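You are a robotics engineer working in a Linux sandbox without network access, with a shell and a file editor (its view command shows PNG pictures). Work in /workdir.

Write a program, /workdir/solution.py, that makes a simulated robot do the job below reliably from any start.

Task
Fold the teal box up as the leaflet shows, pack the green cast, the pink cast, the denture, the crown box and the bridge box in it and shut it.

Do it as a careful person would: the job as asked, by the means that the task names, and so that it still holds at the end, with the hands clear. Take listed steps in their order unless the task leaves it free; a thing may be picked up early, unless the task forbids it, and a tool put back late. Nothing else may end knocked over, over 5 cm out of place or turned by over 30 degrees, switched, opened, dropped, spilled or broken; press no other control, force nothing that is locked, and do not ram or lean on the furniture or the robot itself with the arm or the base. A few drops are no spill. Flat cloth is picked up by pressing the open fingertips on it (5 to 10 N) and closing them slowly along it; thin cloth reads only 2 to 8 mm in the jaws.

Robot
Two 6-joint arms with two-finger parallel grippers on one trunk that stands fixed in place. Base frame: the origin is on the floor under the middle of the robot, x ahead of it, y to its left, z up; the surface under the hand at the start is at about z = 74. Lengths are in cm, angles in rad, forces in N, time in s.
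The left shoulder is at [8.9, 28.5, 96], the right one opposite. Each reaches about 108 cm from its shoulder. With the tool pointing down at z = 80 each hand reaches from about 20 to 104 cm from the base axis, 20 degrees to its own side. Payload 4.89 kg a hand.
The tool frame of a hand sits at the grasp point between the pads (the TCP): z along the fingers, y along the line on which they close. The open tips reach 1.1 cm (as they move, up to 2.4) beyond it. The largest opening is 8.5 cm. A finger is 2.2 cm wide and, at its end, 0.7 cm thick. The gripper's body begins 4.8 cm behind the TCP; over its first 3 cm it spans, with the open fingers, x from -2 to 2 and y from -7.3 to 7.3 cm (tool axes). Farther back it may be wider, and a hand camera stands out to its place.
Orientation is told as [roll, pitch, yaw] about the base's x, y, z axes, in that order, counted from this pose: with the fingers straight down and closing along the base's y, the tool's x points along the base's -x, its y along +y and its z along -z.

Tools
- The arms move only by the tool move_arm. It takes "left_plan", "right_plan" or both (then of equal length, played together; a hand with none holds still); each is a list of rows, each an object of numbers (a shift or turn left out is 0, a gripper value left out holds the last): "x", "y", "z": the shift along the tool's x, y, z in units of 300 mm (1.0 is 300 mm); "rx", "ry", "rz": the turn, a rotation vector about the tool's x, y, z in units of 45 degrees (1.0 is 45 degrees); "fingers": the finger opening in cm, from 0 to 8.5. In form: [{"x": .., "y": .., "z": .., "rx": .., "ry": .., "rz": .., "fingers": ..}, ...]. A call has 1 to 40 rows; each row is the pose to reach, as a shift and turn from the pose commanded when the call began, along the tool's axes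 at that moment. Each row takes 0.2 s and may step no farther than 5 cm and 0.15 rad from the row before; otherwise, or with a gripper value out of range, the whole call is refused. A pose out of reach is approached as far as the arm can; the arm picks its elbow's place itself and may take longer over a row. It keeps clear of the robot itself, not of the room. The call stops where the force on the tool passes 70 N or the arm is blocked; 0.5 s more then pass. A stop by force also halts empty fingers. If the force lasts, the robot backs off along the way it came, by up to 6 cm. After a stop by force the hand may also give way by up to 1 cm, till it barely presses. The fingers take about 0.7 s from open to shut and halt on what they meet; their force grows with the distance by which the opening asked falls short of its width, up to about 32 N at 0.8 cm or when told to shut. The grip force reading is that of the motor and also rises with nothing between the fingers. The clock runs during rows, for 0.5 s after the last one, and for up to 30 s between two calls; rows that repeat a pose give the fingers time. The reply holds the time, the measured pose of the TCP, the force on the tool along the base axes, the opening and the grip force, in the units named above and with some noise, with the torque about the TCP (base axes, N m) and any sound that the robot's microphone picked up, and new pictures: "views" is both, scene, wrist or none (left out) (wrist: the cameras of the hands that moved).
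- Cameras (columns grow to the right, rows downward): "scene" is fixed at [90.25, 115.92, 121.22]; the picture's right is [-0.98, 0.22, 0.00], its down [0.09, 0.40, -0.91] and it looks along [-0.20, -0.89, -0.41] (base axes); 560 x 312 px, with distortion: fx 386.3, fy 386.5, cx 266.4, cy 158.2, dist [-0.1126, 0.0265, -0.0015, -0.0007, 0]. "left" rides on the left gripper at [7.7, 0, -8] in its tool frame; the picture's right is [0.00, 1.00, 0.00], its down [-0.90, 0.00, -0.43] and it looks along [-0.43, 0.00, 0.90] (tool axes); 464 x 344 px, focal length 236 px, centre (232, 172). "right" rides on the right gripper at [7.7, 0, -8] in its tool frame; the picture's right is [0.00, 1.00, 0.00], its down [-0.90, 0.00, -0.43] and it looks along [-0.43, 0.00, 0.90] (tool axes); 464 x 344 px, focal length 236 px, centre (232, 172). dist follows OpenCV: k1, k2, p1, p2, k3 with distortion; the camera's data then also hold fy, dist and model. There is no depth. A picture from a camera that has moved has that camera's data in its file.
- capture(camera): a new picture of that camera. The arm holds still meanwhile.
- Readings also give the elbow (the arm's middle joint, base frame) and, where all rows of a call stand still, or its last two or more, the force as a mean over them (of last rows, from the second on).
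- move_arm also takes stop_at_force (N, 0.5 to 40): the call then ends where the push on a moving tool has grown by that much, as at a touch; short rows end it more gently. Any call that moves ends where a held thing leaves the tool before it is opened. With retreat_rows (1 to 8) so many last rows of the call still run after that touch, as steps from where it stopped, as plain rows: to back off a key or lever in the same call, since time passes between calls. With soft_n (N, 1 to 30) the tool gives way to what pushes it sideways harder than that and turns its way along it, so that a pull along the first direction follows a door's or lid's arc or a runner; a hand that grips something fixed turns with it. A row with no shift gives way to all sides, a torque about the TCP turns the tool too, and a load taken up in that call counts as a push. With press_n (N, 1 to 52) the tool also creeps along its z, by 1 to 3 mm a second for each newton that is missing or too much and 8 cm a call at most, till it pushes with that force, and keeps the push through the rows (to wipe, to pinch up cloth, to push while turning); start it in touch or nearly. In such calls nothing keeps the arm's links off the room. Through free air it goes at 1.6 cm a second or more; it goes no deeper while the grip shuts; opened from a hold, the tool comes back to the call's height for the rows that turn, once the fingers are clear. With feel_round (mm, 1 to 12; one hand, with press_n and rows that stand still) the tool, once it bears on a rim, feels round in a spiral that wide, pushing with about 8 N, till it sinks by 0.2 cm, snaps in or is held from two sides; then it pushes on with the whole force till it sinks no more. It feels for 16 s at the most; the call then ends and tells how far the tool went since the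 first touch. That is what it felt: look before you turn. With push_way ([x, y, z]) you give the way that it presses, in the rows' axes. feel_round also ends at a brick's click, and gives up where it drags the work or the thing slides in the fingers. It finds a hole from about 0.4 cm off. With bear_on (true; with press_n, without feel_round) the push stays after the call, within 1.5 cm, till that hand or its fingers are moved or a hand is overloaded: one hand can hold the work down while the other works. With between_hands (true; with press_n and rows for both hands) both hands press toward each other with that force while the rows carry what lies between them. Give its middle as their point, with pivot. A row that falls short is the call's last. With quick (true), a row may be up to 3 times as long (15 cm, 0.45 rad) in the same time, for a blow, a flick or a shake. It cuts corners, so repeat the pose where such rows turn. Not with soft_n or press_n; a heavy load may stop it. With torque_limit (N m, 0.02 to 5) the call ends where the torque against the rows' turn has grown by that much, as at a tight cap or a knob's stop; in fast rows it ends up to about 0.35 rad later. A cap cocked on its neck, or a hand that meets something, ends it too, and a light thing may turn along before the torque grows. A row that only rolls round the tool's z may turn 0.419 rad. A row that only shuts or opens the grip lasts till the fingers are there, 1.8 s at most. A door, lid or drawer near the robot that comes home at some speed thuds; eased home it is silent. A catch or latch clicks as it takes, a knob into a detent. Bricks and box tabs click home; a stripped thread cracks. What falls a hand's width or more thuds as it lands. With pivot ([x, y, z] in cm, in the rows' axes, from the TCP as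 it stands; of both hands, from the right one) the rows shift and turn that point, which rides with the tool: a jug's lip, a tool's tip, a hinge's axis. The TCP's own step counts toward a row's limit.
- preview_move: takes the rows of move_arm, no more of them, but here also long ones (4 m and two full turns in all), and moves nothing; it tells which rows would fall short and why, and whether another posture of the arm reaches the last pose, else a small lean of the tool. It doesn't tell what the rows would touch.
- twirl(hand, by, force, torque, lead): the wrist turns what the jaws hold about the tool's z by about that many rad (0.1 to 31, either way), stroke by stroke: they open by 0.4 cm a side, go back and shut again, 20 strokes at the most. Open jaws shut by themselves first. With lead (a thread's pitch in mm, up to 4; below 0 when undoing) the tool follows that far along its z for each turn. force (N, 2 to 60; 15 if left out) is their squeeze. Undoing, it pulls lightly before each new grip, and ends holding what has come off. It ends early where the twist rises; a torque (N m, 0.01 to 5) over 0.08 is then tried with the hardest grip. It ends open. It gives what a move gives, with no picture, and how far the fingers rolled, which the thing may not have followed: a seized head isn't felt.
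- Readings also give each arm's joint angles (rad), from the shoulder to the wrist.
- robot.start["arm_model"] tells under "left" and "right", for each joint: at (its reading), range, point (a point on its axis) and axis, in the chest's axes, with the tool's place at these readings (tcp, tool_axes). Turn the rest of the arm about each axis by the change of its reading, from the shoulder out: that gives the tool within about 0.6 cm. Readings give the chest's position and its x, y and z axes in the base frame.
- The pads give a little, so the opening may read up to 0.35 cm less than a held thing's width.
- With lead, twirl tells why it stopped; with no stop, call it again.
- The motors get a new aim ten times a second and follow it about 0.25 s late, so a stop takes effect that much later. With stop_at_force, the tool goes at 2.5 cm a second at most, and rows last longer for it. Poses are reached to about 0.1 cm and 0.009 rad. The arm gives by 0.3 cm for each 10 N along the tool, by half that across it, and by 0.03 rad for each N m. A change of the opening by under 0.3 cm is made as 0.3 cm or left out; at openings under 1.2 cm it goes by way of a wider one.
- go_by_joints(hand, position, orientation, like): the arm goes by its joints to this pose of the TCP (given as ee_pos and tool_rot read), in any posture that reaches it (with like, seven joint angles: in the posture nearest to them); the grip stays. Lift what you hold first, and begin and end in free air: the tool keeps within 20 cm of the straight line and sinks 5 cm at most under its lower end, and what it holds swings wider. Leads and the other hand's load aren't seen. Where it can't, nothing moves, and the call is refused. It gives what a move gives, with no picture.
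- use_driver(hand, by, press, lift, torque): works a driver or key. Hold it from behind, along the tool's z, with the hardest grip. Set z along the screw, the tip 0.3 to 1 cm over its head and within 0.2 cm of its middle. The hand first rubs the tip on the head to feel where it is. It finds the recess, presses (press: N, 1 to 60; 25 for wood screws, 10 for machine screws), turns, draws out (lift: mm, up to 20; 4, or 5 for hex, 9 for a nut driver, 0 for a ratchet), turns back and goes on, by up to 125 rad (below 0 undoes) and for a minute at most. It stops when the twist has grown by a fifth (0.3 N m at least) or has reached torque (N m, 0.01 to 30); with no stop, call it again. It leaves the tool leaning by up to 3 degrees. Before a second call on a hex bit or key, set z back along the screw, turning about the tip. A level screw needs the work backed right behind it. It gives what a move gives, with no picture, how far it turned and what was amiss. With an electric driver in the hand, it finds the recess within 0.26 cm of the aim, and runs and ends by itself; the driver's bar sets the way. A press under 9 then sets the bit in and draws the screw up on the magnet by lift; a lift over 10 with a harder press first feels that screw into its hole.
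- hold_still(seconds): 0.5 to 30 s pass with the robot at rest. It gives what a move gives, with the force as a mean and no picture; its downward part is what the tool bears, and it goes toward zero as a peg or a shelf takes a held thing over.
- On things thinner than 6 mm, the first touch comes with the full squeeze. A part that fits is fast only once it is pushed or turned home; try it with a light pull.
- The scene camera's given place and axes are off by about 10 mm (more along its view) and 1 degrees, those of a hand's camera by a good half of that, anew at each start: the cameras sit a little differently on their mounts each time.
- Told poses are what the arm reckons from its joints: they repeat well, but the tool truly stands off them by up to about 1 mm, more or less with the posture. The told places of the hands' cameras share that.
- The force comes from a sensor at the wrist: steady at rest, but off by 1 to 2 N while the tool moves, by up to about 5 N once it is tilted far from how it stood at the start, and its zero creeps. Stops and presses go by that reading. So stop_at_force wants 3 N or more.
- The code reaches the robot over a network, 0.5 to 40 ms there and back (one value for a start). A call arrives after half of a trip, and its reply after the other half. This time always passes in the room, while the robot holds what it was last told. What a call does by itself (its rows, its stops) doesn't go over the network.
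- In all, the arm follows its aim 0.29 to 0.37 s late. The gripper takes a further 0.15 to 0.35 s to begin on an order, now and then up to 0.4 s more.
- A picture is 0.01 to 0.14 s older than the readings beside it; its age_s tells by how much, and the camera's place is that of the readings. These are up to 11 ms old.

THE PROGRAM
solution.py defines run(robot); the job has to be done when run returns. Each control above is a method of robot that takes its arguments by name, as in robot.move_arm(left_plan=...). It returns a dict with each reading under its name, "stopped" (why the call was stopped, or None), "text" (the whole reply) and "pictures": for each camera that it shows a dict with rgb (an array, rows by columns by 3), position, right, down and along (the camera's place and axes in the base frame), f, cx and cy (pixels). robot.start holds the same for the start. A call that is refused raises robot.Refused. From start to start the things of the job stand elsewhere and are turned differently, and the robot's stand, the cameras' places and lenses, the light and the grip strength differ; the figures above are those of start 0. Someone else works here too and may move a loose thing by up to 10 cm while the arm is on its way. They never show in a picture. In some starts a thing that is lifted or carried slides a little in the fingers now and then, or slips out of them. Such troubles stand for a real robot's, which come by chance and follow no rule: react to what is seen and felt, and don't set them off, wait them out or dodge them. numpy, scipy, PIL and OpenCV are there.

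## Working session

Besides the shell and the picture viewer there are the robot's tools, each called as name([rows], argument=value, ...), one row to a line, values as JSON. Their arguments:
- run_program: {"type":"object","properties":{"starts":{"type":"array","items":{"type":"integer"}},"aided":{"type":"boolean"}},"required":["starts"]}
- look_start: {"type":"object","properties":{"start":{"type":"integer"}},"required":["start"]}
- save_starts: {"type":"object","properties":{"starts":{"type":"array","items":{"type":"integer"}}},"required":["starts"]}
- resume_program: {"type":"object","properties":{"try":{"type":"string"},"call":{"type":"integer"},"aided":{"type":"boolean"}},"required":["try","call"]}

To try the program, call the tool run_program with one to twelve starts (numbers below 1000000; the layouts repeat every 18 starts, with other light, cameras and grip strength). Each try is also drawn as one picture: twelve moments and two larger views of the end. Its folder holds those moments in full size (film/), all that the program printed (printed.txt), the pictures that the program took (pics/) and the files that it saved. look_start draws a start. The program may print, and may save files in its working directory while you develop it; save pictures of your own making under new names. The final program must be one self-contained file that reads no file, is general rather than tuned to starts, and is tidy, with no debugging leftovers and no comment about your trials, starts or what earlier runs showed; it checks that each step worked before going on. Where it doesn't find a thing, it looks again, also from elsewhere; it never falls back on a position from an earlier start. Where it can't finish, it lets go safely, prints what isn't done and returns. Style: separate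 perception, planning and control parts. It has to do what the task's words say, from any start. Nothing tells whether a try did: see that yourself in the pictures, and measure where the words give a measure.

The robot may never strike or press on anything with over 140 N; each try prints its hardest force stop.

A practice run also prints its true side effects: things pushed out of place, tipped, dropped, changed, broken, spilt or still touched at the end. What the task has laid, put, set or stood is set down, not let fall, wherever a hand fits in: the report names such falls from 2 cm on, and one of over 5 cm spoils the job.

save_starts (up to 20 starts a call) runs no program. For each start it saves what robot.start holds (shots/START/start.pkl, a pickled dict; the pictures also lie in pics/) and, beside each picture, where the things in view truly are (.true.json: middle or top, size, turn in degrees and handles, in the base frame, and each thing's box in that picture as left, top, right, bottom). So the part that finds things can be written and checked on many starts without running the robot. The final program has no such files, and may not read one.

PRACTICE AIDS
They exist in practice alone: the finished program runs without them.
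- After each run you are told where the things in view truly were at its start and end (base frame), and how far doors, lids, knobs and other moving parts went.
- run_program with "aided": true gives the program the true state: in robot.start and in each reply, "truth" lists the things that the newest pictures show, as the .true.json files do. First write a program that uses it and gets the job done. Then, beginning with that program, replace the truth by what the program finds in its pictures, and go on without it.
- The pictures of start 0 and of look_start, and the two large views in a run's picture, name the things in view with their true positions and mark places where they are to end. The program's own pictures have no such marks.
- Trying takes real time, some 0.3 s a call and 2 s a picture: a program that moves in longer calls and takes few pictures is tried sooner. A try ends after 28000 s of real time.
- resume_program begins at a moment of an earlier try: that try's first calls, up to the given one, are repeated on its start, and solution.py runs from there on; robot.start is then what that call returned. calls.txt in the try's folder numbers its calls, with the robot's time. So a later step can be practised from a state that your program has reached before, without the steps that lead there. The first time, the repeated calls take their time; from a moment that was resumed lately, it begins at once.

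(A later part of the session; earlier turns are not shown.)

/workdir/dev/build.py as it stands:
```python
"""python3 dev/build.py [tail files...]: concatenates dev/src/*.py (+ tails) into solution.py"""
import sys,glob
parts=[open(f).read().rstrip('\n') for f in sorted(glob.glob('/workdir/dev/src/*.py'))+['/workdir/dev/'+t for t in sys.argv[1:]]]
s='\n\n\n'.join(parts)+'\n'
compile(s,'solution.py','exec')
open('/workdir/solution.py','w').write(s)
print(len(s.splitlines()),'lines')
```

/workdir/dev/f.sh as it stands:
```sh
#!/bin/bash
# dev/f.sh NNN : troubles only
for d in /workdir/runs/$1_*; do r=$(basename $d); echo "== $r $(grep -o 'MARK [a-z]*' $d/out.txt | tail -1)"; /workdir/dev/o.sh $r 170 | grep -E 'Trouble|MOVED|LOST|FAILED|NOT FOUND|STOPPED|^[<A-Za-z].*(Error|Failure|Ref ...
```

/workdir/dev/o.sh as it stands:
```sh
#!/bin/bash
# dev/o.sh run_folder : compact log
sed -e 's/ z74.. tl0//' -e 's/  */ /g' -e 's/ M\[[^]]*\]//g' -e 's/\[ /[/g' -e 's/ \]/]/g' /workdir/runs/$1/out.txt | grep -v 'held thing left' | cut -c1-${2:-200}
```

run_program(starts=[140,141,142,143,144,145,146,147,148,149,150,151], aided=true)

```text
start 140: the program ran to its end; ended at 805 s after 380 calls; force stops 0; side effects: none; picture: runs/061_start140/film.png
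truly, at the start (base frame, cm): teal box middle [77.0, 29.7, 74.1], turned -57.0 degrees; green cast middle [89.0, 60.5, 75.3], turned 85.0 degrees; teal box inside top [77.2, 29.8, 74.3], turned -57.0 degrees; pink cast middle [109.8, 59.7, 75.3], turned 74.0 degrees; denture middle [68.6, -4.7, 75.0], turned -116.0 degrees; crown box middle [53.1, 5.2, 75.1], turned 60.0 degrees; bridge box middle [49.9, -2.9, 75.1], turned 165.0 degrees; teal box left front ear middle [61.2, 34.2, 74.1], turned to -0.0 degrees (shut 90.0, open 0.0); teal box left side middle [70.3, 40.1, 74.1], turned to 0.0 degrees (shut 90.0, open 0.0); teal box front wall middle [67.8, 23.7, 74.1], turned to -0.0 degrees (shut 90.0, open 0.0); teal box wall top middle [65.2, 22.1, 74.1], turned to -0.0 degrees (shut 90.0, open 0.0); teal box inner wall middle [62.7, 20.4, 74.1], turned to -0.0 degrees (shut 90.0, open 0.0); teal box left back ear middle [79.3, 45.9, 74.1], turned to 0.0 degrees (shut 90.0, open 0.0); teal box back wall middle [86.2, 35.6, 74.1], turned to -0.0 degrees (shut 90.0, open 0.0); teal box right front ear middle [74.7, 13.4, 74.1], turned to -0.0 degrees (shut 90.0, open 0.0); teal box left lid wing middle [89.1, 50.9, 74.1], turned to 0.0 degrees (shut 90.0, open 0.0)
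truly, at the end (base frame, cm): teal box left lid wing middle [48.2, 13.2, 77.7], turned to 88.2 degrees (shut 90.0, open 0.0); teal box right lid wing middle [56.9, -3.1, 77.7], turned to 88.2 degrees (shut 90.0, open 0.0); teal box left side middle [47.7, 13.4, 76.9], turned to 90.1 degrees (shut 90.0, open 0.0); teal box right side middle [56.8, -3.6, 76.9], turned to 90.2 degrees (shut 90.0, open 0.0); teal box lid middle [52.9, 5.2, 79.8], turned to 90.9 degrees (shut 90.0, open 0.0); teal box wall top middle [45.3, 1.2, 79.7], turned to 90.2 degrees (shut 90.0, open 0.0); teal box back wall middle [59.5, 8.8, 76.9], turned to 87.6 degrees (shut 90.0, open 0.0); teal box lid flap middle [46.0, 1.6, 77.7], turned to 88.6 degrees (shut 90.0, open 0.0); teal box inner wall middle [45.6, 1.4, 76.9], turned to 89.1 degrees (shut 90.0, open 0.0); teal box front wall middle [45.0, 1.0, 76.9], turned to 89.5 degrees (shut 90.0, open 0.0); leaflet middle [102.5, 1.5, 87.3], turned -137.0 degrees
truly, parts that move: teal box left front ear turns from 90 (shut) to 0 (open) degrees: -0 at the start, -65.4 to 144.2 on the way, 89.6 at the end; teal box left side turns from 90 (shut) to 0 (open) degrees: 0 at the start, 0 to 157 on the way, 90.1 at the end; teal box front wall turns from 90 (shut) to 0 (open) degrees: -0 at the start, -0 to 90.8 on the way, 89.5 at the end; teal box wall top turns from 90 (shut) to 0 (open) degrees: -0 at the start, -0 to 98.5 on the way, 90.2 at the end; teal box inner wall turns from 90 (shut) to 0 (open) degrees: -0 at the start, -0 to 108.7 on the way, 89.1 at the end; teal box left back ear turns from 90 (shut) to 0 (open) degrees: 0 at the start, -65.4 to 148.1 on the way, 89.5 at the end; teal box back wall turns from 90 (shut) to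 0 (open) degrees: -0 at the start, -0 to 90.4 on the way, 87.6 at the end; teal box right front ear turns from 90 (shut) to 0 (open) degrees: -0 at the start, -67.8 to 144 on the way, 89.6 at the end

start 141: the program ran to its end; ended at 862 s after 403 calls; force stops 0; side effects: none; picture: runs/061_start141/film.png
truly, at the start (base frame, cm): teal box middle [74.0, 20.1, 74.1], turned -16.0 degrees; green cast middle [98.4, 56.9, 75.3], turned -37.0 degrees; teal box inside top [74.1, 20.3, 74.3], turned -16.0 degrees; pink cast middle [108.8, 54.6, 75.3], turned 64.0 degrees; denture middle [78.9, -6.2, 75.0], turned 153.0 degrees; crown box middle [58.7, -13.7, 75.1], turned 165.0 degrees; bridge box middle [51.4, 6.2, 75.1], turned 32.0 degrees; teal box left back ear middle [65.1, 33.9, 74.1], turned to 0.0 degrees (shut 90.0, open 0.0); teal box left side middle [62.1, 23.5, 74.1], turned to 0.0 degrees (shut 90.0, open 0.0); teal box left lid wing middle [69.1, 44.1, 74.1], turned to 0.0 degrees (shut 90.0, open 0.0); teal box inner wall middle [69.3, 3.7, 74.1], turned to -0.0 degrees (shut 90.0, open 0.0); teal box left front ear middle [59.1, 13.2, 74.1], turned to -0.0 degrees (shut 90.0, open 0.0); teal box wall top middle [70.1, 6.6, 74.1], turned to -0.0 degrees (shut 90.0, open 0.0); teal box front wall middle [71.0, 9.6, 74.1], turned to -0.0 degrees (shut 90.0, open 0.0); teal box back wall middle [77.0, 30.6, 74.1], turned to -0.0 degrees (shut 90.0, open 0.0); teal box lid middle [79.9, 40.6, 74.1], turned to -0.0 degrees (shut 90.0, open 0.0)
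truly, at the end (base frame, cm): teal box left lid wing middle [49.1, 8.0, 77.7], turned to 88.2 degrees (shut 90.0, open 0.0); teal box right lid wing middle [60.2, -6.8, 77.7], turned to 88.2 degrees (shut 90.0, open 0.0); teal box left side middle [48.6, 8.1, 76.9], turned to 90.0 degrees (shut 90.0, open 0.0); teal box right side middle [60.2, -7.3, 76.9], turned to 90.0 degrees (shut 90.0, open 0.0); teal box lid middle [55.0, 0.8, 79.8], turned to 91.1 degrees (shut 90.0, open 0.0); teal box wall top middle [48.1, -4.3, 79.7], turned to 90.3 degrees (shut 90.0, open 0.0); teal box back wall middle [61.0, 5.4, 76.9], turned to 87.6 degrees (shut 90.0, open 0.0); teal box lid flap middle [48.8, -3.8, 77.7], turned to 88.5 degrees (shut 90.0, open 0.0); teal box inner wall middle [48.4, -4.1, 76.9], turned to 88.9 degrees (shut 90.0, open 0.0); teal box front wall middle [47.8, -4.5, 76.9], turned to 89.5 degrees (shut 90.0, open 0.0)
truly, parts that move: teal box left back ear turns from 90 (shut) to 0 (open) degrees: 0 at the start, -64.6 to 148.5 on the way, 89.5 at the end; teal box left side turns from 90 (shut) to 0 (open) degrees: 0 at the start, 0 to 156.7 on the way, 90 at the end; teal box left lid wing turns from 90 (shut) to 0 (open) degrees: 0 at the start, 0 to 118.5 on the way, 88.2 at the end; teal box inner wall turns from 90 (shut) to 0 (open) degrees: -0 at the start, -0 to 109 on the way, 88.9 at the end; teal box left front ear turns from 90 (shut) to 0 (open) degrees: -0 at the start, -64.6 to 144.9 on the way, 89.6 at the end; teal box wall top turns from 90 (shut) to 0 (open) degrees: -0 at the start, -0 to 98.4 on the way, 90.3 at the end; teal box front wall turns from 90 (shut) to 0 (open) degrees: -0 at the start, -0 to 90.9 on the way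, 89.5 at the end; teal box back wall turns from 90 (shut) to 0 (open) degrees: -0 at the start, -0 to 90.4 on the way, 87.6 at the end

start 142: the program ran to its end; ended at 794 s after 382 calls; force stops 0; side effects: none; picture: runs/061_start142/film.png
truly, at the start (base frame, cm): teal box middle [65.3, 19.3, 74.1], turned -22.0 degrees; green cast middle [90.5, 57.6, 75.3], turned 100.0 degrees; teal box inside top [65.3, 19.5, 74.3], turned -22.0 degrees; pink cast middle [109.5, 57.4, 75.3], turned 163.0 degrees; denture middle [62.8, -9.1, 75.0], turned -154.0 degrees; crown box middle [78.0, -5.4, 75.1], turned -56.0 degrees; bridge box middle [41.4, 0.6, 75.1], turned -70.0 degrees; teal box inner wall middle [59.0, 3.5, 74.1], turned to -0.0 degrees (shut 90.0, open 0.0); teal box wall top middle [60.1, 6.3, 74.1], turned to -0.0 degrees (shut 90.0, open 0.0); teal box front wall middle [61.2, 9.2, 74.1], turned to -0.0 degrees (shut 90.0, open 0.0); teal box left lid wing middle [62.7, 43.6, 74.1], turned to 0.0 degrees (shut 90.0, open 0.0); teal box lid middle [73.1, 39.1, 74.1], turned to -0.0 degrees (shut 90.0, open 0.0); teal box left front ear middle [49.8, 13.9, 74.1], turned to -0.0 degrees (shut 90.0, open 0.0); teal box right front ear middle [72.8, 4.7, 74.1], turned to -0.0 degrees (shut 90.0, open 0.0); teal box lid flap middle [76.8, 48.4, 74.1], turned to 0.0 degrees (shut 90.0, open 0.0); teal box left back ear middle [57.7, 33.9, 74.1], turned to 0.0 degrees (shut 90.0, open 0.0)
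truly, at the end (base frame, cm): teal box left lid wing middle [48.1, 12.6, 77.8], turned to 88.2 degrees (shut 90.0, open 0.0); teal box right lid wing middle [57.4, -3.4, 77.8], turned to 88.2 degrees (shut 90.0, open 0.0); teal box left side middle [47.6, 12.7, 76.9], turned to 90.4 degrees (shut 90.0, open 0.0); teal box right side middle [57.3, -3.9, 76.9], turned to 90.3 degrees (shut 90.0, open 0.0); teal box lid middle [53.1, 4.8, 79.9], turned to 90.5 degrees (shut 90.0, open 0.0); teal box wall top middle [45.7, 0.4, 79.6], turned to 92.5 degrees (shut 90.0, open 0.0); teal box back wall middle [59.6, 8.6, 76.9], turned to 87.5 degrees (shut 90.0, open 0.0); teal box lid flap middle [46.4, 0.9, 77.9], turned to 89.0 degrees (shut 90.0, open 0.0); teal box inner wall middle [46.0, 0.6, 76.9], turned to 86.8 degrees (shut 90.0, open 0.0); teal box front wall middle [45.4, 0.3, 76.9], turned to 89.5 degrees (shut 90.0, open 0.0)
truly, parts that move: teal box inner wall turns from 90 (shut) to 0 (open) degrees: -0 at the start, -0 to 108.6 on the way, 86.8 at the end; teal box wall top turns from 90 (shut) to 0 (open) degrees: -0 at the start, -0 to 98.5 on the way, 92.5 at the end; teal box front wall turns from 90 (shut) to 0 (open) degrees: -0 at the start, -0 to 90.8 on the way, 89.5 at the end; teal box left lid wing turns from 90 (shut) to 0 (open) degrees: 0 at the start, 0 to 118.9 on the way, 88.2 at the end; teal box lid turns from 90 (shut) to 0 (open) degrees: -0 at the start, -0.1 to 90.5 on the way, 90.5 at the end; teal box left front ear turns from 90 (shut) to 0 (open) degrees: -0 at the start, -66.5 to 144.5 on the way, 89.6 at the end; teal box right front ear turns from 90 (shut) to 0 (open) degrees: -0 at the start, -66.9 to 144.4 on the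 way, 89.6 at the end; teal box lid flap turns from 90 (shut) to 0 (open) degrees: 0 at the start, 0 to 108.5 on the way, 89 at the end

start 143: the program ran to its end; ended at 920 s after 419 calls; force stops 0; side effects: none; picture: runs/061_start143/film.png
truly, at the start (base frame, cm): teal box middle [73.7, 22.9, 74.1], turned -52.0 degrees; green cast middle [109.3, 46.8, 75.3], turned 143.0 degrees; teal box inside top [73.8, 23.0, 74.3], turned -52.0 degrees; pink cast middle [103.7, 59.0, 75.3], turned 59.0 degrees; denture middle [81.2, -5.6, 75.0], turned 127.0 degrees; crown box middle [60.1, -1.5, 75.1], turned 179.0 degrees; bridge box middle [43.8, 5.4, 75.1], turned 80.0 degrees; teal box left side middle [66.0, 32.6, 74.1], turned to 0.0 degrees (shut 90.0, open 0.0); teal box left back ear middle [74.5, 39.2, 74.1], turned to 0.0 degrees (shut 90.0, open 0.0); teal box left front ear middle [57.6, 26.0, 74.1], turned to -0.0 degrees (shut 90.0, open 0.0); teal box left lid wing middle [83.8, 45.1, 74.1], turned to 0.0 degrees (shut 90.0, open 0.0); teal box back wall middle [82.3, 29.6, 74.1], turned to -0.0 degrees (shut 90.0, open 0.0); teal box inner wall middle [60.2, 12.4, 74.1], turned to -0.0 degrees (shut 90.0, open 0.0); teal box right front ear middle [72.8, 6.5, 74.1], turned to -0.0 degrees (shut 90.0, open 0.0); teal box wall top middle [62.6, 14.2, 74.1], turned to -0.0 degrees (shut 90.0, open 0.0); teal box front wall middle [65.1, 16.1, 74.1], turned to -0.0 degrees (shut 90.0, open 0.0)
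truly, at the end (base frame, cm): teal box left lid wing middle [49.7, 7.9, 77.7], turned to 88.1 degrees (shut 90.0, open 0.0); teal box right lid wing middle [60.6, -7.1, 77.7], turned to 88.1 degrees (shut 90.0, open 0.0); teal box left side middle [49.2, 8.0, 76.9], turned to 89.9 degrees (shut 90.0, open 0.0); teal box right side middle [60.6, -7.6, 76.9], turned to 89.8 degrees (shut 90.0, open 0.0); teal box lid middle [55.5, 0.6, 79.8], turned to 91.0 degrees (shut 90.0, open 0.0); teal box wall top middle [48.6, -4.4, 79.7], turned to 90.2 degrees (shut 90.0, open 0.0); teal box back wall middle [61.6, 5.1, 76.9], turned to 87.6 degrees (shut 90.0, open 0.0); teal box lid flap middle [49.2, -3.9, 77.7], turned to 88.6 degrees (shut 90.0, open 0.0); teal box inner wall middle [48.9, -4.2, 76.9], turned to 89.1 degrees (shut 90.0, open 0.0); teal box front wall middle [48.3, -4.6, 76.9], turned to 89.5 degrees (shut 90.0, open 0.0)
truly, parts that move: teal box left side turns from 90 (shut) to 0 (open) degrees: 0 at the start, 0 to 155.4 on the way, 89.9 at the end; teal box left back ear turns from 90 (shut) to 0 (open) degrees: 0 at the start, -60.4 to 149.1 on the way, 89.5 at the end; teal box left front ear turns from 90 (shut) to 0 (open) degrees: -0 at the start, -60.4 to 145.9 on the way, 89.6 at the end; teal box left lid wing turns from 90 (shut) to 0 (open) degrees: 0 at the start, 0 to 118 on the way, 88.1 at the end; teal box back wall turns from 90 (shut) to 0 (open) degrees: -0 at the start, -0 to 90.4 on the way, 87.6 at the end; teal box inner wall turns from 90 (shut) to 0 (open) degrees: -0 at the start, -0 to 108.8 on the way, 89.1 at the end; teal box right front ear turns from 90 (shut) to 0 (open) degrees: -0 at the start, -67.3 to 142.6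 on the way, 89.6 at the end; teal box wall top turns from 90 (shut) to 0 (open) degrees: -0 at the start, -0 to 98.4 on the way, 90.2 at the end

start 144: the program ran to its end; ended at 808 s after 392 calls; force stops 0; side effects: none; picture: runs/061_start144/film.png
truly, at the start (base frame, cm): teal box middle [70.1, 18.4, 74.1], turned -26.0 degrees; green cast middle [87.8, 61.0, 75.3], turned 139.0 degrees; teal box inside top [70.2, 18.5, 74.3], turned -26.0 degrees; pink cast middle [102.7, 57.6, 75.3], turned 34.0 degrees; denture middle [52.0, -7.0, 75.0], turned -132.0 degrees; crown box middle [71.9, -9.0, 75.1], turned -21.0 degrees; bridge box middle [44.0, 12.1, 75.1], turned -93.0 degrees; teal box inner wall middle [62.5, 3.1, 74.1], turned to -0.0 degrees (shut 90.0, open 0.0); teal box wall top middle [63.9, 5.8, 74.1], turned to -0.0 degrees (shut 90.0, open 0.0); teal box front wall middle [65.2, 8.6, 74.1], turned to -0.0 degrees (shut 90.0, open 0.0); teal box right front ear middle [76.4, 3.2, 74.1], turned to -0.0 degrees (shut 90.0, open 0.0); teal box left front ear middle [54.2, 14.2, 74.1], turned to -0.0 degrees (shut 90.0, open 0.0); teal box left back ear middle [63.7, 33.5, 74.1], turned to 0.0 degrees (shut 90.0, open 0.0); teal box left side middle [59.0, 23.9, 74.1], turned to 0.0 degrees (shut 90.0, open 0.0); teal box left lid wing middle [69.5, 42.8, 74.1], turned to 0.0 degrees (shut 90.0, open 0.0); teal box right side middle [81.2, 12.9, 74.1], turned to 0.0 degrees (shut 90.0, open 0.0)
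truly, at the end (base frame, cm): teal box left lid wing middle [48.1, 14.2, 77.7], turned to 88.1 degrees (shut 90.0, open 0.0); teal box right lid wing middle [56.5, -2.3, 77.7], turned to 88.2 degrees (shut 90.0, open 0.0); teal box left side middle [47.7, 14.4, 76.9], turned to 89.9 degrees (shut 90.0, open 0.0); teal box right side middle [56.4, -2.8, 76.9], turned to 90.0 degrees (shut 90.0, open 0.0); teal box lid middle [52.7, 6.1, 79.8], turned to 91.0 degrees (shut 90.0, open 0.0); teal box wall top middle [45.0, 2.3, 79.6], turned to 91.2 degrees (shut 90.0, open 0.0); teal box back wall middle [59.4, 9.5, 76.9], turned to 87.6 degrees (shut 90.0, open 0.0); teal box lid flap middle [45.8, 2.6, 77.7], turned to 88.6 degrees (shut 90.0, open 0.0); teal box inner wall middle [45.4, 2.4, 76.9], turned to 88.1 degrees (shut 90.0, open 0.0); teal box front wall middle [44.7, 2.1, 76.9], turned to 89.5 degrees (shut 90.0, open 0.0)
truly, parts that move: teal box inner wall turns from 90 (shut) to 0 (open) degrees: -0 at the start, -0 to 108.6 on the way, 88.1 at the end; teal box wall top turns from 90 (shut) to 0 (open) degrees: -0 at the start, -0 to 98.3 on the way, 91.2 at the end; teal box front wall turns from 90 (shut) to 0 (open) degrees: -0 at the start, -0 to 90.8 on the way, 89.5 at the end; teal box right front ear turns from 90 (shut) to 0 (open) degrees: -0 at the start, -66.8 to 143.4 on the way, 89.6 at the end; teal box left front ear turns from 90 (shut) to 0 (open) degrees: -0 at the start, -62.8 to 144.8 on the way, 89.6 at the end; teal box left back ear turns from 90 (shut) to 0 (open) degrees: 0 at the start, -62.8 to 149.1 on the way, 89.5 at the end; teal box left side turns from 90 (shut) to 0 (open) degrees: 0 at the start, 0 to 156.1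 on the way, 89.9 at the end; teal box left lid wing turns from 90 (shut) to 0 (open) degrees: 0 at the start, 0 to 118.6 on the way, 88.1 at the end

start 145: the program ran to its end; ended at 906 s after 424 calls; force stops 0; side effects: none; picture: runs/061_start145/film.png
truly, at the start (base frame, cm): teal box middle [72.0, 23.9, 74.1], turned -28.0 degrees; green cast middle [103.0, 62.4, 75.3], turned -176.0 degrees; teal box inside top [72.1, 24.1, 74.3], turned -28.0 degrees; pink cast middle [109.1, 45.5, 75.3], turned 178.0 degrees; denture middle [68.3, -14.8, 75.0], turned -166.0 degrees; crown box middle [48.9, 8.2, 75.1], turned 45.0 degrees; bridge box middle [58.4, 2.1, 75.1], turned 114.0 degrees; teal box left back ear middle [66.1, 39.2, 74.1], turned to 0.0 degrees (shut 90.0, open 0.0); teal box left side middle [61.0, 29.7, 74.1], turned to 0.0 degrees (shut 90.0, open 0.0); teal box left lid wing middle [72.2, 48.4, 74.1], turned to 0.0 degrees (shut 90.0, open 0.0); teal box back wall middle [77.1, 33.6, 74.1], turned to -0.0 degrees (shut 90.0, open 0.0); teal box lid middle [82.0, 42.8, 74.1], turned to -0.0 degrees (shut 90.0, open 0.0); teal box left front ear middle [56.0, 20.2, 74.1], turned to -0.0 degrees (shut 90.0, open 0.0); teal box inner wall middle [64.0, 8.9, 74.1], turned to -0.0 degrees (shut 90.0, open 0.0); teal box lid flap middle [86.7, 51.6, 74.1], turned to 0.0 degrees (shut 90.0, open 0.0); teal box wall top middle [65.5, 11.5, 74.1], turned to -0.0 degrees (shut 90.0, open 0.0)
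truly, at the end (base frame, cm): teal box left lid wing middle [49.4, 7.4, 77.7], turned to 88.2 degrees (shut 90.0, open 0.0); teal box left side middle [48.9, 7.5, 76.9], turned to 90.0 degrees (shut 90.0, open 0.0); teal box right lid wing middle [60.3, -7.6, 77.7], turned to 88.1 degrees (shut 90.0, open 0.0); teal box right side middle [60.3, -8.1, 76.9], turned to 89.6 degrees (shut 90.0, open 0.0); teal box lid middle [55.2, 0.2, 79.9], turned to 90.9 degrees (shut 90.0, open 0.0); teal box wall top middle [48.3, -4.9, 79.6], turned to 90.8 degrees (shut 90.0, open 0.0); teal box back wall middle [61.3, 4.6, 76.9], turned to 87.6 degrees (shut 90.0, open 0.0); teal box lid flap middle [48.9, -4.4, 77.8], turned to 88.7 degrees (shut 90.0, open 0.0); teal box inner wall middle [48.6, -4.7, 76.9], turned to 88.5 degrees (shut 90.0, open 0.0); teal box front wall middle [48.0, -5.1, 76.9], turned to 89.5 degrees (shut 90.0, open 0.0)
truly, parts that move: teal box left back ear turns from 90 (shut) to 0 (open) degrees: 0 at the start, -65.4 to 147.7 on the way, 89.5 at the end; teal box left side turns from 90 (shut) to 0 (open) degrees: 0 at the start, 0 to 157 on the way, 90 at the end; teal box left lid wing turns from 90 (shut) to 0 (open) degrees: 0 at the start, 0 to 119.6 on the way, 88.2 at the end; teal box back wall turns from 90 (shut) to 0 (open) degrees: -0 at the start, -0 to 90.4 on the way, 87.6 at the end; teal box lid turns from 90 (shut) to 0 (open) degrees: -0 at the start, -0.1 to 90.9 on the way, 90.9 at the end; teal box left front ear turns from 90 (shut) to 0 (open) degrees: -0 at the start, -65.5 to 144.8 on the way, 89.6 at the end; teal box inner wall turns from 90 (shut) to 0 (open) degrees: -0 at the start, -0 to 109 on the way, 88.5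 at the end; teal box lid flap turns from 90 (shut) to 0 (open) degrees: 0 at the start, 0 to 108.6 on the way, 88.7 at the end

start 146: the program ran to its end; ended at 935 s after 455 calls; force stops 0; side effects: none; picture: runs/061_start146/film.png
truly, at the start (base frame, cm): teal box middle [81.5, 36.2, 74.1], turned 167.0 degrees; green cast middle [107.4, 47.9, 75.3], turned 115.0 degrees; teal box inside top [81.4, 36.0, 74.3], turned 167.0 degrees; pink cast middle [101.0, 66.1, 75.3], turned -6.0 degrees; denture middle [59.1, 0.6, 75.0], turned 17.0 degrees; crown box middle [80.6, -10.5, 75.1], turned 133.0 degrees; bridge box middle [43.9, 4.3, 75.1], turned 37.0 degrees; teal box lid flap middle [74.4, 5.7, 74.1], turned to 0.0 degrees (shut 90.0, open 0.0); teal box right lid wing middle [65.5, 17.6, 74.1], turned to 0.0 degrees (shut 90.0, open 0.0); teal box right front ear middle [71.8, 49.5, 74.1], turned to -0.0 degrees (shut 90.0, open 0.0); teal box right side middle [69.4, 39.0, 74.1], turned to 0.0 degrees (shut 90.0, open 0.0); teal box lid middle [76.6, 15.4, 74.1], turned to 0.0 degrees (shut 90.0, open 0.0); teal box right back ear middle [66.9, 28.5, 74.1], turned to 0.0 degrees (shut 90.0, open 0.0)
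truly, at the end (base frame, cm): teal box left lid wing middle [48.7, 13.0, 77.7], turned to 88.2 degrees (shut 90.0, open 0.0); teal box right lid wing middle [57.8, -3.2, 77.7], turned to 88.2 degrees (shut 90.0, open 0.0); teal box left side middle [48.2, 13.1, 76.9], turned to 90.2 degrees (shut 90.0, open 0.0); teal box right side middle [57.7, -3.7, 76.9], turned to 90.1 degrees (shut 90.0, open 0.0); teal box lid middle [53.6, 5.1, 79.8], turned to 91.5 degrees (shut 90.0, open 0.0); teal box wall top middle [46.1, 0.9, 79.6], turned to 91.3 degrees (shut 90.0, open 0.0); teal box back wall middle [60.2, 8.8, 76.9], turned to 87.6 degrees (shut 90.0, open 0.0); teal box lid flap middle [46.8, 1.3, 77.6], turned to 88.2 degrees (shut 90.0, open 0.0); teal box inner wall middle [46.4, 1.1, 76.9], turned to 88.0 degrees (shut 90.0, open 0.0); teal box front wall middle [45.8, 0.7, 76.9], turned to 89.5 degrees (shut 90.0, open 0.0)
truly, parts that move: teal box lid flap turns from 90 (shut) to 0 (open) degrees: 0 at the start, 0 to 108.9 on the way, 88.2 at the end; teal box right lid wing turns from 90 (shut) to 0 (open) degrees: 0 at the start, -1 to 110.1 on the way, 88.2 at the end; teal box right front ear turns from 90 (shut) to 0 (open) degrees: -0 at the start, -68 to 144.1 on the way, 89.6 at the end; teal box right side turns from 90 (shut) to 0 (open) degrees: 0 at the start, 0 to 157.8 on the way, 90.1 at the end; teal box lid turns from 90 (shut) to 0 (open) degrees: 0 at the start, -0.2 to 91.5 on the way, 91.5 at the end; teal box right back ear turns from 90 (shut) to 0 (open) degrees: 0 at the start, -67.9 to 146.5 on the way, 89.5 at the end; teal box back wall turns from 90 (shut) to 0 (open) degrees: -0 at the start, -0.1 to 90.4 on the way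, 87.6 at the end; teal box front wall turns from 90 (shut) to 0 (open) degrees: -0 at the start, -0 to 90.8 on the way, 89.5 at the end

start 147: the program ran to its end; ended at 864 s after 410 calls; force stops 0; side effects: none; picture: runs/061_start147/film.png
truly, at the start (base frame, cm): teal box middle [78.9, 26.2, 74.1], turned -40.0 degrees; green cast middle [110.9, 46.4, 75.3], turned 27.0 degrees; teal box inside top [79.0, 26.3, 74.3], turned -40.0 degrees; pink cast middle [104.7, 57.2, 75.3], turned -163.0 degrees; denture middle [59.4, -16.8, 75.0], turned 34.0 degrees; crown box middle [47.0, -1.3, 75.1], turned -102.0 degrees; bridge box middle [51.7, 16.2, 75.1], turned -173.0 degrees; teal box inner wall middle [68.0, 13.0, 74.1], turned to -0.0 degrees (shut 90.0, open 0.0); teal box wall top middle [69.9, 15.4, 74.1], turned to -0.0 degrees (shut 90.0, open 0.0); teal box front wall middle [71.9, 17.7, 74.1], turned to -0.0 degrees (shut 90.0, open 0.0); teal box left front ear middle [62.5, 25.8, 74.1], turned to -0.0 degrees (shut 90.0, open 0.0); teal box right front ear middle [81.6, 10.0, 74.1], turned to -0.0 degrees (shut 90.0, open 0.0); teal box left side middle [69.3, 34.1, 74.1], turned to 0.0 degrees (shut 90.0, open 0.0); leaflet middle [95.3, -4.2, 87.3], turned -132.0 degrees
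truly, at the end (base frame, cm): teal box left lid wing middle [48.7, 7.4, 77.7], turned to 88.1 degrees (shut 90.0, open 0.0); teal box left side middle [48.2, 7.6, 76.9], turned to 89.8 degrees (shut 90.0, open 0.0); teal box right lid wing middle [59.3, -7.8, 77.7], turned to 88.1 degrees (shut 90.0, open 0.0); teal box right side middle [59.2, -8.3, 76.9], turned to 89.9 degrees (shut 90.0, open 0.0); teal box lid middle [54.3, 0.0, 79.8], turned to 91.2 degrees (shut 90.0, open 0.0); teal box wall top middle [47.3, -4.9, 79.6], turned to 92.6 degrees (shut 90.0, open 0.0); teal box back wall middle [60.5, 4.3, 76.9], turned to 87.6 degrees (shut 90.0, open 0.0); teal box lid flap middle [48.0, -4.4, 77.6], turned to 88.4 degrees (shut 90.0, open 0.0); teal box inner wall middle [47.6, -4.6, 76.9], turned to 86.6 degrees (shut 90.0, open 0.0); teal box front wall middle [47.0, -5.0, 76.9], turned to 89.5 degrees (shut 90.0, open 0.0); leaflet middle [91.5, 1.0, 87.3], turned -148.0 degrees
truly, parts that move: teal box inner wall turns from 90 (shut) to 0 (open) degrees: -0 at the start, -0 to 109 on the way, 86.6 at the end; teal box wall top turns from 90 (shut) to 0 (open) degrees: -0 at the start, -0 to 98.4 on the way, 92.6 at the end; teal box front wall turns from 90 (shut) to 0 (open) degrees: -0 at the start, -0 to 90.8 on the way, 89.5 at the end; teal box left front ear turns from 90 (shut) to 0 (open) degrees: -0 at the start, -63.2 to 144.6 on the way, 89.6 at the end; teal box right front ear turns from 90 (shut) to 0 (open) degrees: -0 at the start, -64.5 to 144.1 on the way, 89.6 at the end; teal box left side turns from 90 (shut) to 0 (open) degrees: 0 at the start, 0 to 156.3 on the way, 89.8 at the end; teal box left back ear turns from 90 (shut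) to 0 (open) degrees: 0 at the start, -63.2 to 147 on the way, 89.5 at the end; teal box back wall turns from 90 (shut) to 0 (open) degrees: -0 at the start, -0 to 90.4 on the way, 87.6 at the end

start 148: the program ran to its end; ended at 898 s after 422 calls; force stops 0; side effects: none; picture: runs/061_start148/film.png
truly, at the start (base frame, cm): teal box middle [72.3, 25.7, 74.1], turned -42.0 degrees; green cast middle [95.4, 56.3, 75.3], turned -20.0 degrees; teal box inside top [72.4, 25.9, 74.3], turned -42.0 degrees; pink cast middle [105.8, 49.0, 75.3], turned 177.0 degrees; denture middle [65.8, -3.2, 75.0], turned -110.0 degrees; crown box middle [50.4, 3.0, 75.1], turned -1.0 degrees; bridge box middle [47.6, 11.2, 75.1], turned -110.0 degrees; teal box left side middle [63.1, 34.1, 74.1], turned to -0.0 degrees (shut 90.0, open 0.0); teal box left back ear middle [70.3, 42.0, 74.1], turned to 0.0 degrees (shut 90.0, open 0.0); teal box left front ear middle [55.9, 26.1, 74.1], turned to -0.0 degrees (shut 90.0, open 0.0); teal box inner wall middle [60.8, 13.1, 74.1], turned to -0.0 degrees (shut 90.0, open 0.0); teal box left lid wing middle [78.5, 49.4, 74.1], turned to 0.0 degrees (shut 90.0, open 0.0); teal box wall top middle [62.9, 15.3, 74.1], turned to -0.0 degrees (shut 90.0, open 0.0); teal box right front ear middle [74.3, 9.4, 74.1], turned to -0.0 degrees (shut 90.0, open 0.0); teal box front wall middle [65.0, 17.6, 74.1], turned to -0.0 degrees (shut 90.0, open 0.0); teal box back wall middle [79.6, 33.8, 74.1], turned to -0.0 degrees (shut 90.0, open 0.0)
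truly, at the end (base frame, cm): teal box left lid wing middle [48.6, 8.6, 77.7], turned to 88.2 degrees (shut 90.0, open 0.0); teal box right lid wing middle [58.2, -7.2, 77.7], turned to 88.1 degrees (shut 90.0, open 0.0); teal box left side middle [48.1, 8.8, 76.9], turned to 90.2 degrees (shut 90.0, open 0.0); teal box right side middle [58.1, -7.7, 76.9], turned to 89.9 degrees (shut 90.0, open 0.0); teal box lid middle [53.7, 0.9, 79.8], turned to 91.3 degrees (shut 90.0, open 0.0); teal box wall top middle [46.4, -3.5, 79.7], turned to 90.2 degrees (shut 90.0, open 0.0); teal box back wall middle [60.2, 4.8, 76.9], turned to 87.6 degrees (shut 90.0, open 0.0); teal box lid flap middle [47.1, -3.1, 77.6], turned to 88.3 degrees (shut 90.0, open 0.0); teal box inner wall middle [46.7, -3.3, 76.9], turned to 89.1 degrees (shut 90.0, open 0.0); teal box front wall middle [46.1, -3.7, 76.9], turned to 89.5 degrees (shut 90.0, open 0.0); leaflet middle [98.6, -7.0, 87.3], turned -141.0 degrees
truly, parts that move: teal box left side turns from 90 (shut) to 0 (open) degrees: -0 at the start, -0 to 156.9 on the way, 90.2 at the end; teal box left back ear turns from 90 (shut) to 0 (open) degrees: 0 at the start, -65.2 to 148.6 on the way, 89.5 at the end; teal box left front ear turns from 90 (shut) to 0 (open) degrees: -0 at the start, -65.3 to 144.6 on the way, 89.6 at the end; teal box inner wall turns from 90 (shut) to 0 (open) degrees: -0 at the start, -0 to 109 on the way, 89.1 at the end; teal box left lid wing turns from 90 (shut) to 0 (open) degrees: 0 at the start, 0 to 118.5 on the way, 88.2 at the end; teal box wall top turns from 90 (shut) to 0 (open) degrees: -0 at the start, -0 to 98.5 on the way, 90.2 at the end; teal box right front ear turns from 90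 (shut) to 0 (open) degrees: -0 at the start, -68.3 to 143.3 on the way, 89.6 at the end; teal box front wall turns from 90 (shut) to 0 (open) degrees: -0 at the start, -0 to 90.8 on the way, 89.5 at the end

start 149: the program ran to its end; ended at 874 s after 402 calls; force stops 0; side effects: none; picture: runs/061_start149/film.png
truly, at the start (base frame, cm): teal box middle [75.3, 18.6, 74.1], turned -29.0 degrees; green cast middle [103.9, 54.7, 75.3], turned -34.0 degrees; teal box inside top [75.4, 18.7, 74.3], turned -29.0 degrees; pink cast middle [107.3, 44.4, 75.3], turned -143.0 degrees; denture middle [69.1, -11.9, 75.0], turned -35.0 degrees; crown box middle [52.7, 10.1, 75.1], turned -156.0 degrees; bridge box middle [50.0, -2.8, 75.1], turned -149.0 degrees; teal box inner wall middle [66.9, 3.7, 74.1], turned to -0.0 degrees (shut 90.0, open 0.0); teal box left side middle [64.5, 24.7, 74.1], turned to 0.0 degrees (shut 90.0, open 0.0); teal box left back ear middle [69.8, 34.0, 74.1], turned to 0.0 degrees (shut 90.0, open 0.0); teal box wall top middle [68.4, 6.4, 74.1], turned to -0.0 degrees (shut 90.0, open 0.0); teal box front wall middle [69.9, 9.0, 74.1], turned to -0.0 degrees (shut 90.0, open 0.0); teal box left front ear middle [59.2, 15.3, 74.1], turned to -0.0 degrees (shut 90.0, open 0.0); teal box left lid wing middle [76.1, 43.0, 74.1], turned to 0.0 degrees (shut 90.0, open 0.0); teal box right front ear middle [80.8, 3.1, 74.1], turned to -0.0 degrees (shut 90.0, open 0.0)
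truly, at the end (base frame, cm): teal box left lid wing middle [49.1, 8.2, 77.8], turned to 88.2 degrees (shut 90.0, open 0.0); teal box right lid wing middle [59.7, -7.0, 77.8], turned to 88.2 degrees (shut 90.0, open 0.0); teal box left side middle [48.7, 8.3, 76.9], turned to 90.1 degrees (shut 90.0, open 0.0); teal box right side middle [59.6, -7.5, 76.9], turned to 90.0 degrees (shut 90.0, open 0.0); teal box lid middle [54.7, 0.8, 79.9], turned to 90.5 degrees (shut 90.0, open 0.0); teal box wall top middle [47.7, -4.1, 79.6], turned to 90.9 degrees (shut 90.0, open 0.0); teal box back wall middle [61.0, 5.1, 76.9], turned to 87.5 degrees (shut 90.0, open 0.0); teal box lid flap middle [48.4, -3.6, 77.9], turned to 89.0 degrees (shut 90.0, open 0.0); teal box inner wall middle [48.0, -3.8, 76.9], turned to 88.4 degrees (shut 90.0, open 0.0); teal box front wall middle [47.4, -4.2, 76.9], turned to 89.5 degrees (shut 90.0, open 0.0)
truly, parts that move: teal box inner wall turns from 90 (shut) to 0 (open) degrees: -0 at the start, -0 to 109 on the way, 88.4 at the end; teal box left side turns from 90 (shut) to 0 (open) degrees: 0 at the start, 0 to 156 on the way, 90.1 at the end; teal box left back ear turns from 90 (shut) to 0 (open) degrees: 0 at the start, -62.5 to 149.8 on the way, 89.5 at the end; teal box wall top turns from 90 (shut) to 0 (open) degrees: -0 at the start, -0 to 98.4 on the way, 90.9 at the end; teal box front wall turns from 90 (shut) to 0 (open) degrees: -0 at the start, -0 to 90.8 on the way, 89.5 at the end; teal box left front ear turns from 90 (shut) to 0 (open) degrees: -0 at the start, -62.5 to 144.6 on the way, 89.6 at the end; teal box left lid wing turns from 90 (shut) to 0 (open) degrees: 0 at the start, 0 to 118.5 on the way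, 88.2 at the end; teal box right front ear turns from 90 (shut) to 0 (open) degrees: -0 at the start, -68.1 to 143.3 on the way, 89.6 at the end

start 150: the program ran to its end; ended at 928 s after 443 calls; force stops 0; side effects: none; picture: runs/061_start150/film.png
truly, at the start (base frame, cm): teal box middle [83.1, 30.0, 74.1], turned 148.0 degrees; green cast middle [111.5, 49.6, 75.3], turned 36.0 degrees; teal box inside top [83.1, 29.9, 74.3], turned 148.0 degrees; pink cast middle [106.8, 60.3, 75.3], turned 71.0 degrees; denture middle [64.3, -11.4, 75.0], turned 49.0 degrees; crown box middle [45.4, 8.5, 75.1], turned 133.0 degrees; bridge box middle [48.6, -0.4, 75.1], turned 35.0 degrees; teal box lid flap middle [66.8, 3.4, 74.1], turned to 0.0 degrees (shut 90.0, open 0.0); teal box lid middle [72.0, 11.9, 74.1], turned to 0.0 degrees (shut 90.0, open 0.0); teal box left lid wing middle [81.4, 5.6, 74.1], turned to 0.0 degrees (shut 90.0, open 0.0); teal box right lid wing middle [62.2, 17.5, 74.1], turned to 0.0 degrees (shut 90.0, open 0.0); teal box right back ear middle [66.9, 27.4, 74.1], turned to 0.0 degrees (shut 90.0, open 0.0); teal box right side middle [72.6, 36.5, 74.1], turned to 0.0 degrees (shut 90.0, open 0.0); teal box back wall middle [77.4, 20.7, 74.1], turned to -0.0 degrees (shut 90.0, open 0.0); teal box right front ear middle [78.2, 45.7, 74.1], turned to -0.0 degrees (shut 90.0, open 0.0); teal box left back ear middle [88.1, 14.4, 74.1], turned to 0.0 degrees (shut 90.0, open 0.0)
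truly, at the end (base frame, cm): teal box left lid wing middle [49.4, 8.0, 77.7], turned to 88.2 degrees (shut 90.0, open 0.0); teal box right lid wing middle [60.2, -7.0, 77.7], turned to 88.2 degrees (shut 90.0, open 0.0); teal box left side middle [48.9, 8.1, 76.9], turned to 90.0 degrees (shut 90.0, open 0.0); teal box right side middle [60.2, -7.5, 76.9], turned to 90.0 degrees (shut 90.0, open 0.0); teal box lid middle [55.1, 0.7, 79.8], turned to 91.3 degrees (shut 90.0, open 0.0); teal box wall top middle [48.2, -4.3, 79.6], turned to 91.7 degrees (shut 90.0, open 0.0); teal box back wall middle [61.2, 5.1, 76.9], turned to 87.6 degrees (shut 90.0, open 0.0); teal box lid flap middle [48.8, -3.8, 77.6], turned to 88.3 degrees (shut 90.0, open 0.0); teal box inner wall middle [48.5, -4.1, 76.9], turned to 87.5 degrees (shut 90.0, open 0.0); teal box front wall middle [47.9, -4.5, 76.9], turned to 89.5 degrees (shut 90.0, open 0.0)
truly, parts that move: teal box lid flap turns from 90 (shut) to 0 (open) degrees: 0 at the start, 0 to 108.9 on the way, 88.3 at the end; teal box lid turns from 90 (shut) to 0 (open) degrees: 0 at the start, -0.1 to 91.3 on the way, 91.3 at the end; teal box left lid wing turns from 90 (shut) to 0 (open) degrees: 0 at the start, 0 to 119.6 on the way, 88.2 at the end; teal box right lid wing turns from 90 (shut) to 0 (open) degrees: 0 at the start, -1 to 109.8 on the way, 88.2 at the end; teal box right back ear turns from 90 (shut) to 0 (open) degrees: 0 at the start, -65 to 147.8 on the way, 89.5 at the end; teal box right side turns from 90 (shut) to 0 (open) degrees: 0 at the start, 0 to 156.8 on the way, 90 at the end; teal box back wall turns from 90 (shut) to 0 (open) degrees: -0 at the start, -0 to 90.4 on the way, 87.6 at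 the end; teal box right front ear turns from 90 (shut) to 0 (open) degrees: -0 at the start, -65 to 144.7 on the way, 89.6 at the end

start 151: the program ran to its end; ended at 856 s after 402 calls; force stops 0; side effects: none; picture: runs/061_start151/film.png
truly, at the start (base frame, cm): teal box middle [73.6, 23.9, 74.1], turned -64.0 degrees; green cast middle [97.5, 57.7, 75.3], turned 9.0 degrees; teal box inside top [73.7, 24.0, 74.3], turned -64.0 degrees; pink cast middle [105.0, 49.7, 75.3], turned -164.0 degrees; denture middle [50.1, -5.4, 75.0], turned 131.0 degrees; crown box middle [48.4, 13.1, 75.1], turned -121.0 degrees; bridge box middle [62.7, -3.7, 75.1], turned -34.0 degrees; teal box right front ear middle [69.2, 8.1, 74.1], turned to -0.0 degrees (shut 90.0, open 0.0); teal box left front ear middle [58.5, 30.4, 74.1], turned to -0.0 degrees (shut 90.0, open 0.0); teal box right side middle [78.9, 12.7, 74.1], turned to 0.0 degrees (shut 90.0, open 0.0); teal box left side middle [68.2, 35.1, 74.1], turned to 0.0 degrees (shut 90.0, open 0.0); teal box inner wall middle [58.2, 16.5, 74.1], turned to -0.0 degrees (shut 90.0, open 0.0); teal box wall top middle [60.9, 17.8, 74.1], turned to -0.0 degrees (shut 90.0, open 0.0); teal box front wall middle [63.7, 19.2, 74.1], turned to -0.0 degrees (shut 90.0, open 0.0); teal box left back ear middle [77.9, 39.7, 74.1], turned to 0.0 degrees (shut 90.0, open 0.0); teal box right back ear middle [88.6, 17.4, 74.1], turned to 0.0 degrees (shut 90.0, open 0.0)
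truly, at the end (base frame, cm): teal box left lid wing middle [49.4, 8.0, 77.7], turned to 88.2 degrees (shut 90.0, open 0.0); teal box right lid wing middle [60.2, -7.1, 77.7], turned to 88.2 degrees (shut 90.0, open 0.0); teal box left side middle [48.9, 8.1, 76.9], turned to 90.1 degrees (shut 90.0, open 0.0); teal box right side middle [60.2, -7.6, 76.9], turned to 90.0 degrees (shut 90.0, open 0.0); teal box lid middle [55.1, 0.7, 79.8], turned to 91.1 degrees (shut 90.0, open 0.0); teal box wall top middle [48.1, -4.3, 79.6], turned to 90.8 degrees (shut 90.0, open 0.0); teal box back wall middle [61.2, 5.1, 76.9], turned to 87.6 degrees (shut 90.0, open 0.0); teal box lid flap middle [48.8, -3.9, 77.7], turned to 88.5 degrees (shut 90.0, open 0.0); teal box inner wall middle [48.5, -4.1, 76.9], turned to 88.4 degrees (shut 90.0, open 0.0); teal box front wall middle [47.9, -4.5, 76.9], turned to 89.5 degrees (shut 90.0, open 0.0)
truly, parts that move: teal box right front ear turns from 90 (shut) to 0 (open) degrees: -0 at the start, -66.7 to 143.3 on the way, 89.6 at the end; teal box left front ear turns from 90 (shut) to 0 (open) degrees: -0 at the start, -64.4 to 143.8 on the way, 89.6 at the end; teal box right side turns from 90 (shut) to 0 (open) degrees: 0 at the start, 0 to 157.4 on the way, 90 at the end; teal box left side turns from 90 (shut) to 0 (open) degrees: 0 at the start, 0 to 156.6 on the way, 90.1 at the end; teal box inner wall turns from 90 (shut) to 0 (open) degrees: -0 at the start, -0 to 109 on the way, 88.4 at the end; teal box wall top turns from 90 (shut) to 0 (open) degrees: -0 at the start, -0 to 98.5 on the way, 90.8 at the end; teal box front wall turns from 90 (shut) to 0 (open) degrees: -0 at the start, -0 to 90.8 on the way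, 89.5 at the end; teal box left back ear turns from 90 (shut) to 0 (open) degrees: 0 at the start, -64.4 to 149 on the way, 89.5 at the end
```

```bash
cd /workdir && dev/f.sh 061 12 | cut -c1-220 | head -120; for i in runs/061_*; do echo $i: $(cat $i/printed.txt | tail -2 | cut -c1-200); done; cat dev/go.py
```

```text
== 061_start140 MARK shut
== 061_start141 MARK shut
== 061_start142 MARK shut
== 061_start143 MARK shut
== 061_start144 MARK shut
 MOVED 36 denture [52. -7. 75.] [50. -1.4 75.] tilt 0 hand 9
 MOVED 37 denture [50. -1.4 75.] [49.2 0.9 75.] tilt 0 hand 8
[39 t=80] TAKE FAILED 7.92 [0.09 0.06 0.02]
== 061_start145 MARK shut
 MOVED 29 crown box [49. 8.2 75.1] [58.7 -20.3 75.1] tilt 0 hand 9
[31 t=64] LOST r gap 0.00 intool [6.95 3.53 3.8] yaw -163 tilt 0
== 061_start146 MARK shut
 MOVED 381 denture [70.1 -36. 75.] [40.2 -5.4 75.] tilt 0 hand 9
[383 t=780] LOST r gap 0.00 intool [0.91 -0.73 9.17] yaw -89 tilt 0
== 061_start147 MARK shut
 MOVED 27 bridge box [51.7 16.2 75.1] [49.7 11.1 75.1] tilt 0 hand 6
[27 t=55] TAKE FAILED 6.23 [-0.01 0.03 0.61]
== 061_start148 MARK shut
 MOVED 36 crown box [50.4 3. 75.1] [55.9 3.4 75.1] tilt 0 hand 10
[39 t=84] TAKE FAILED 6.6 [0. -0. 0.12]
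[340 t=719] LOST r gap 0.00 intool [-5.34 3.96 6.37] yaw -158 tilt 0
== 061_start149 MARK shut
== 061_start150 MARK shut
== 061_start151 MARK shut
runs/061_start140:
runs/061_start141:
runs/061_start142:
runs/061_start143:
runs/061_start144:
runs/061_start145:
runs/061_start146:
runs/061_start147:
runs/061_start148:
runs/061_start149:
runs/061_start150:
runs/061_start151:
"""python3 dev/go.py [run_folder tag] [k=v ...] [extra.py]: dev build, optionally resuming at a mark"""
import sys,json,subprocess
a=[x for x in sys.argv[1:] if '=' not in x and not x.endswith('.py')]; t=''
if a:
    st=[m for m in map(json.loads,open(f'/workdir/runs/{a[0]}/marks.jsonl')) if m['tag']==a[1]][-1]; t+=f'STATE={st!r}\n'; print('resume runs/'+a[0],'call',st['n'])
for x in sys.argv[1:]:
    if '=' in x: k,v=x.split('='); t+=f'CFG[{k!r}]={v!r}\n'
open('/workdir/dev/_tail.py','w').write(t+'\n')
subprocess.run(['python3','/workdir/dev/build.py','aid.py','h.py','_tail.py']+[x for x in sys.argv[1:] if x.endswith('.py')])
```

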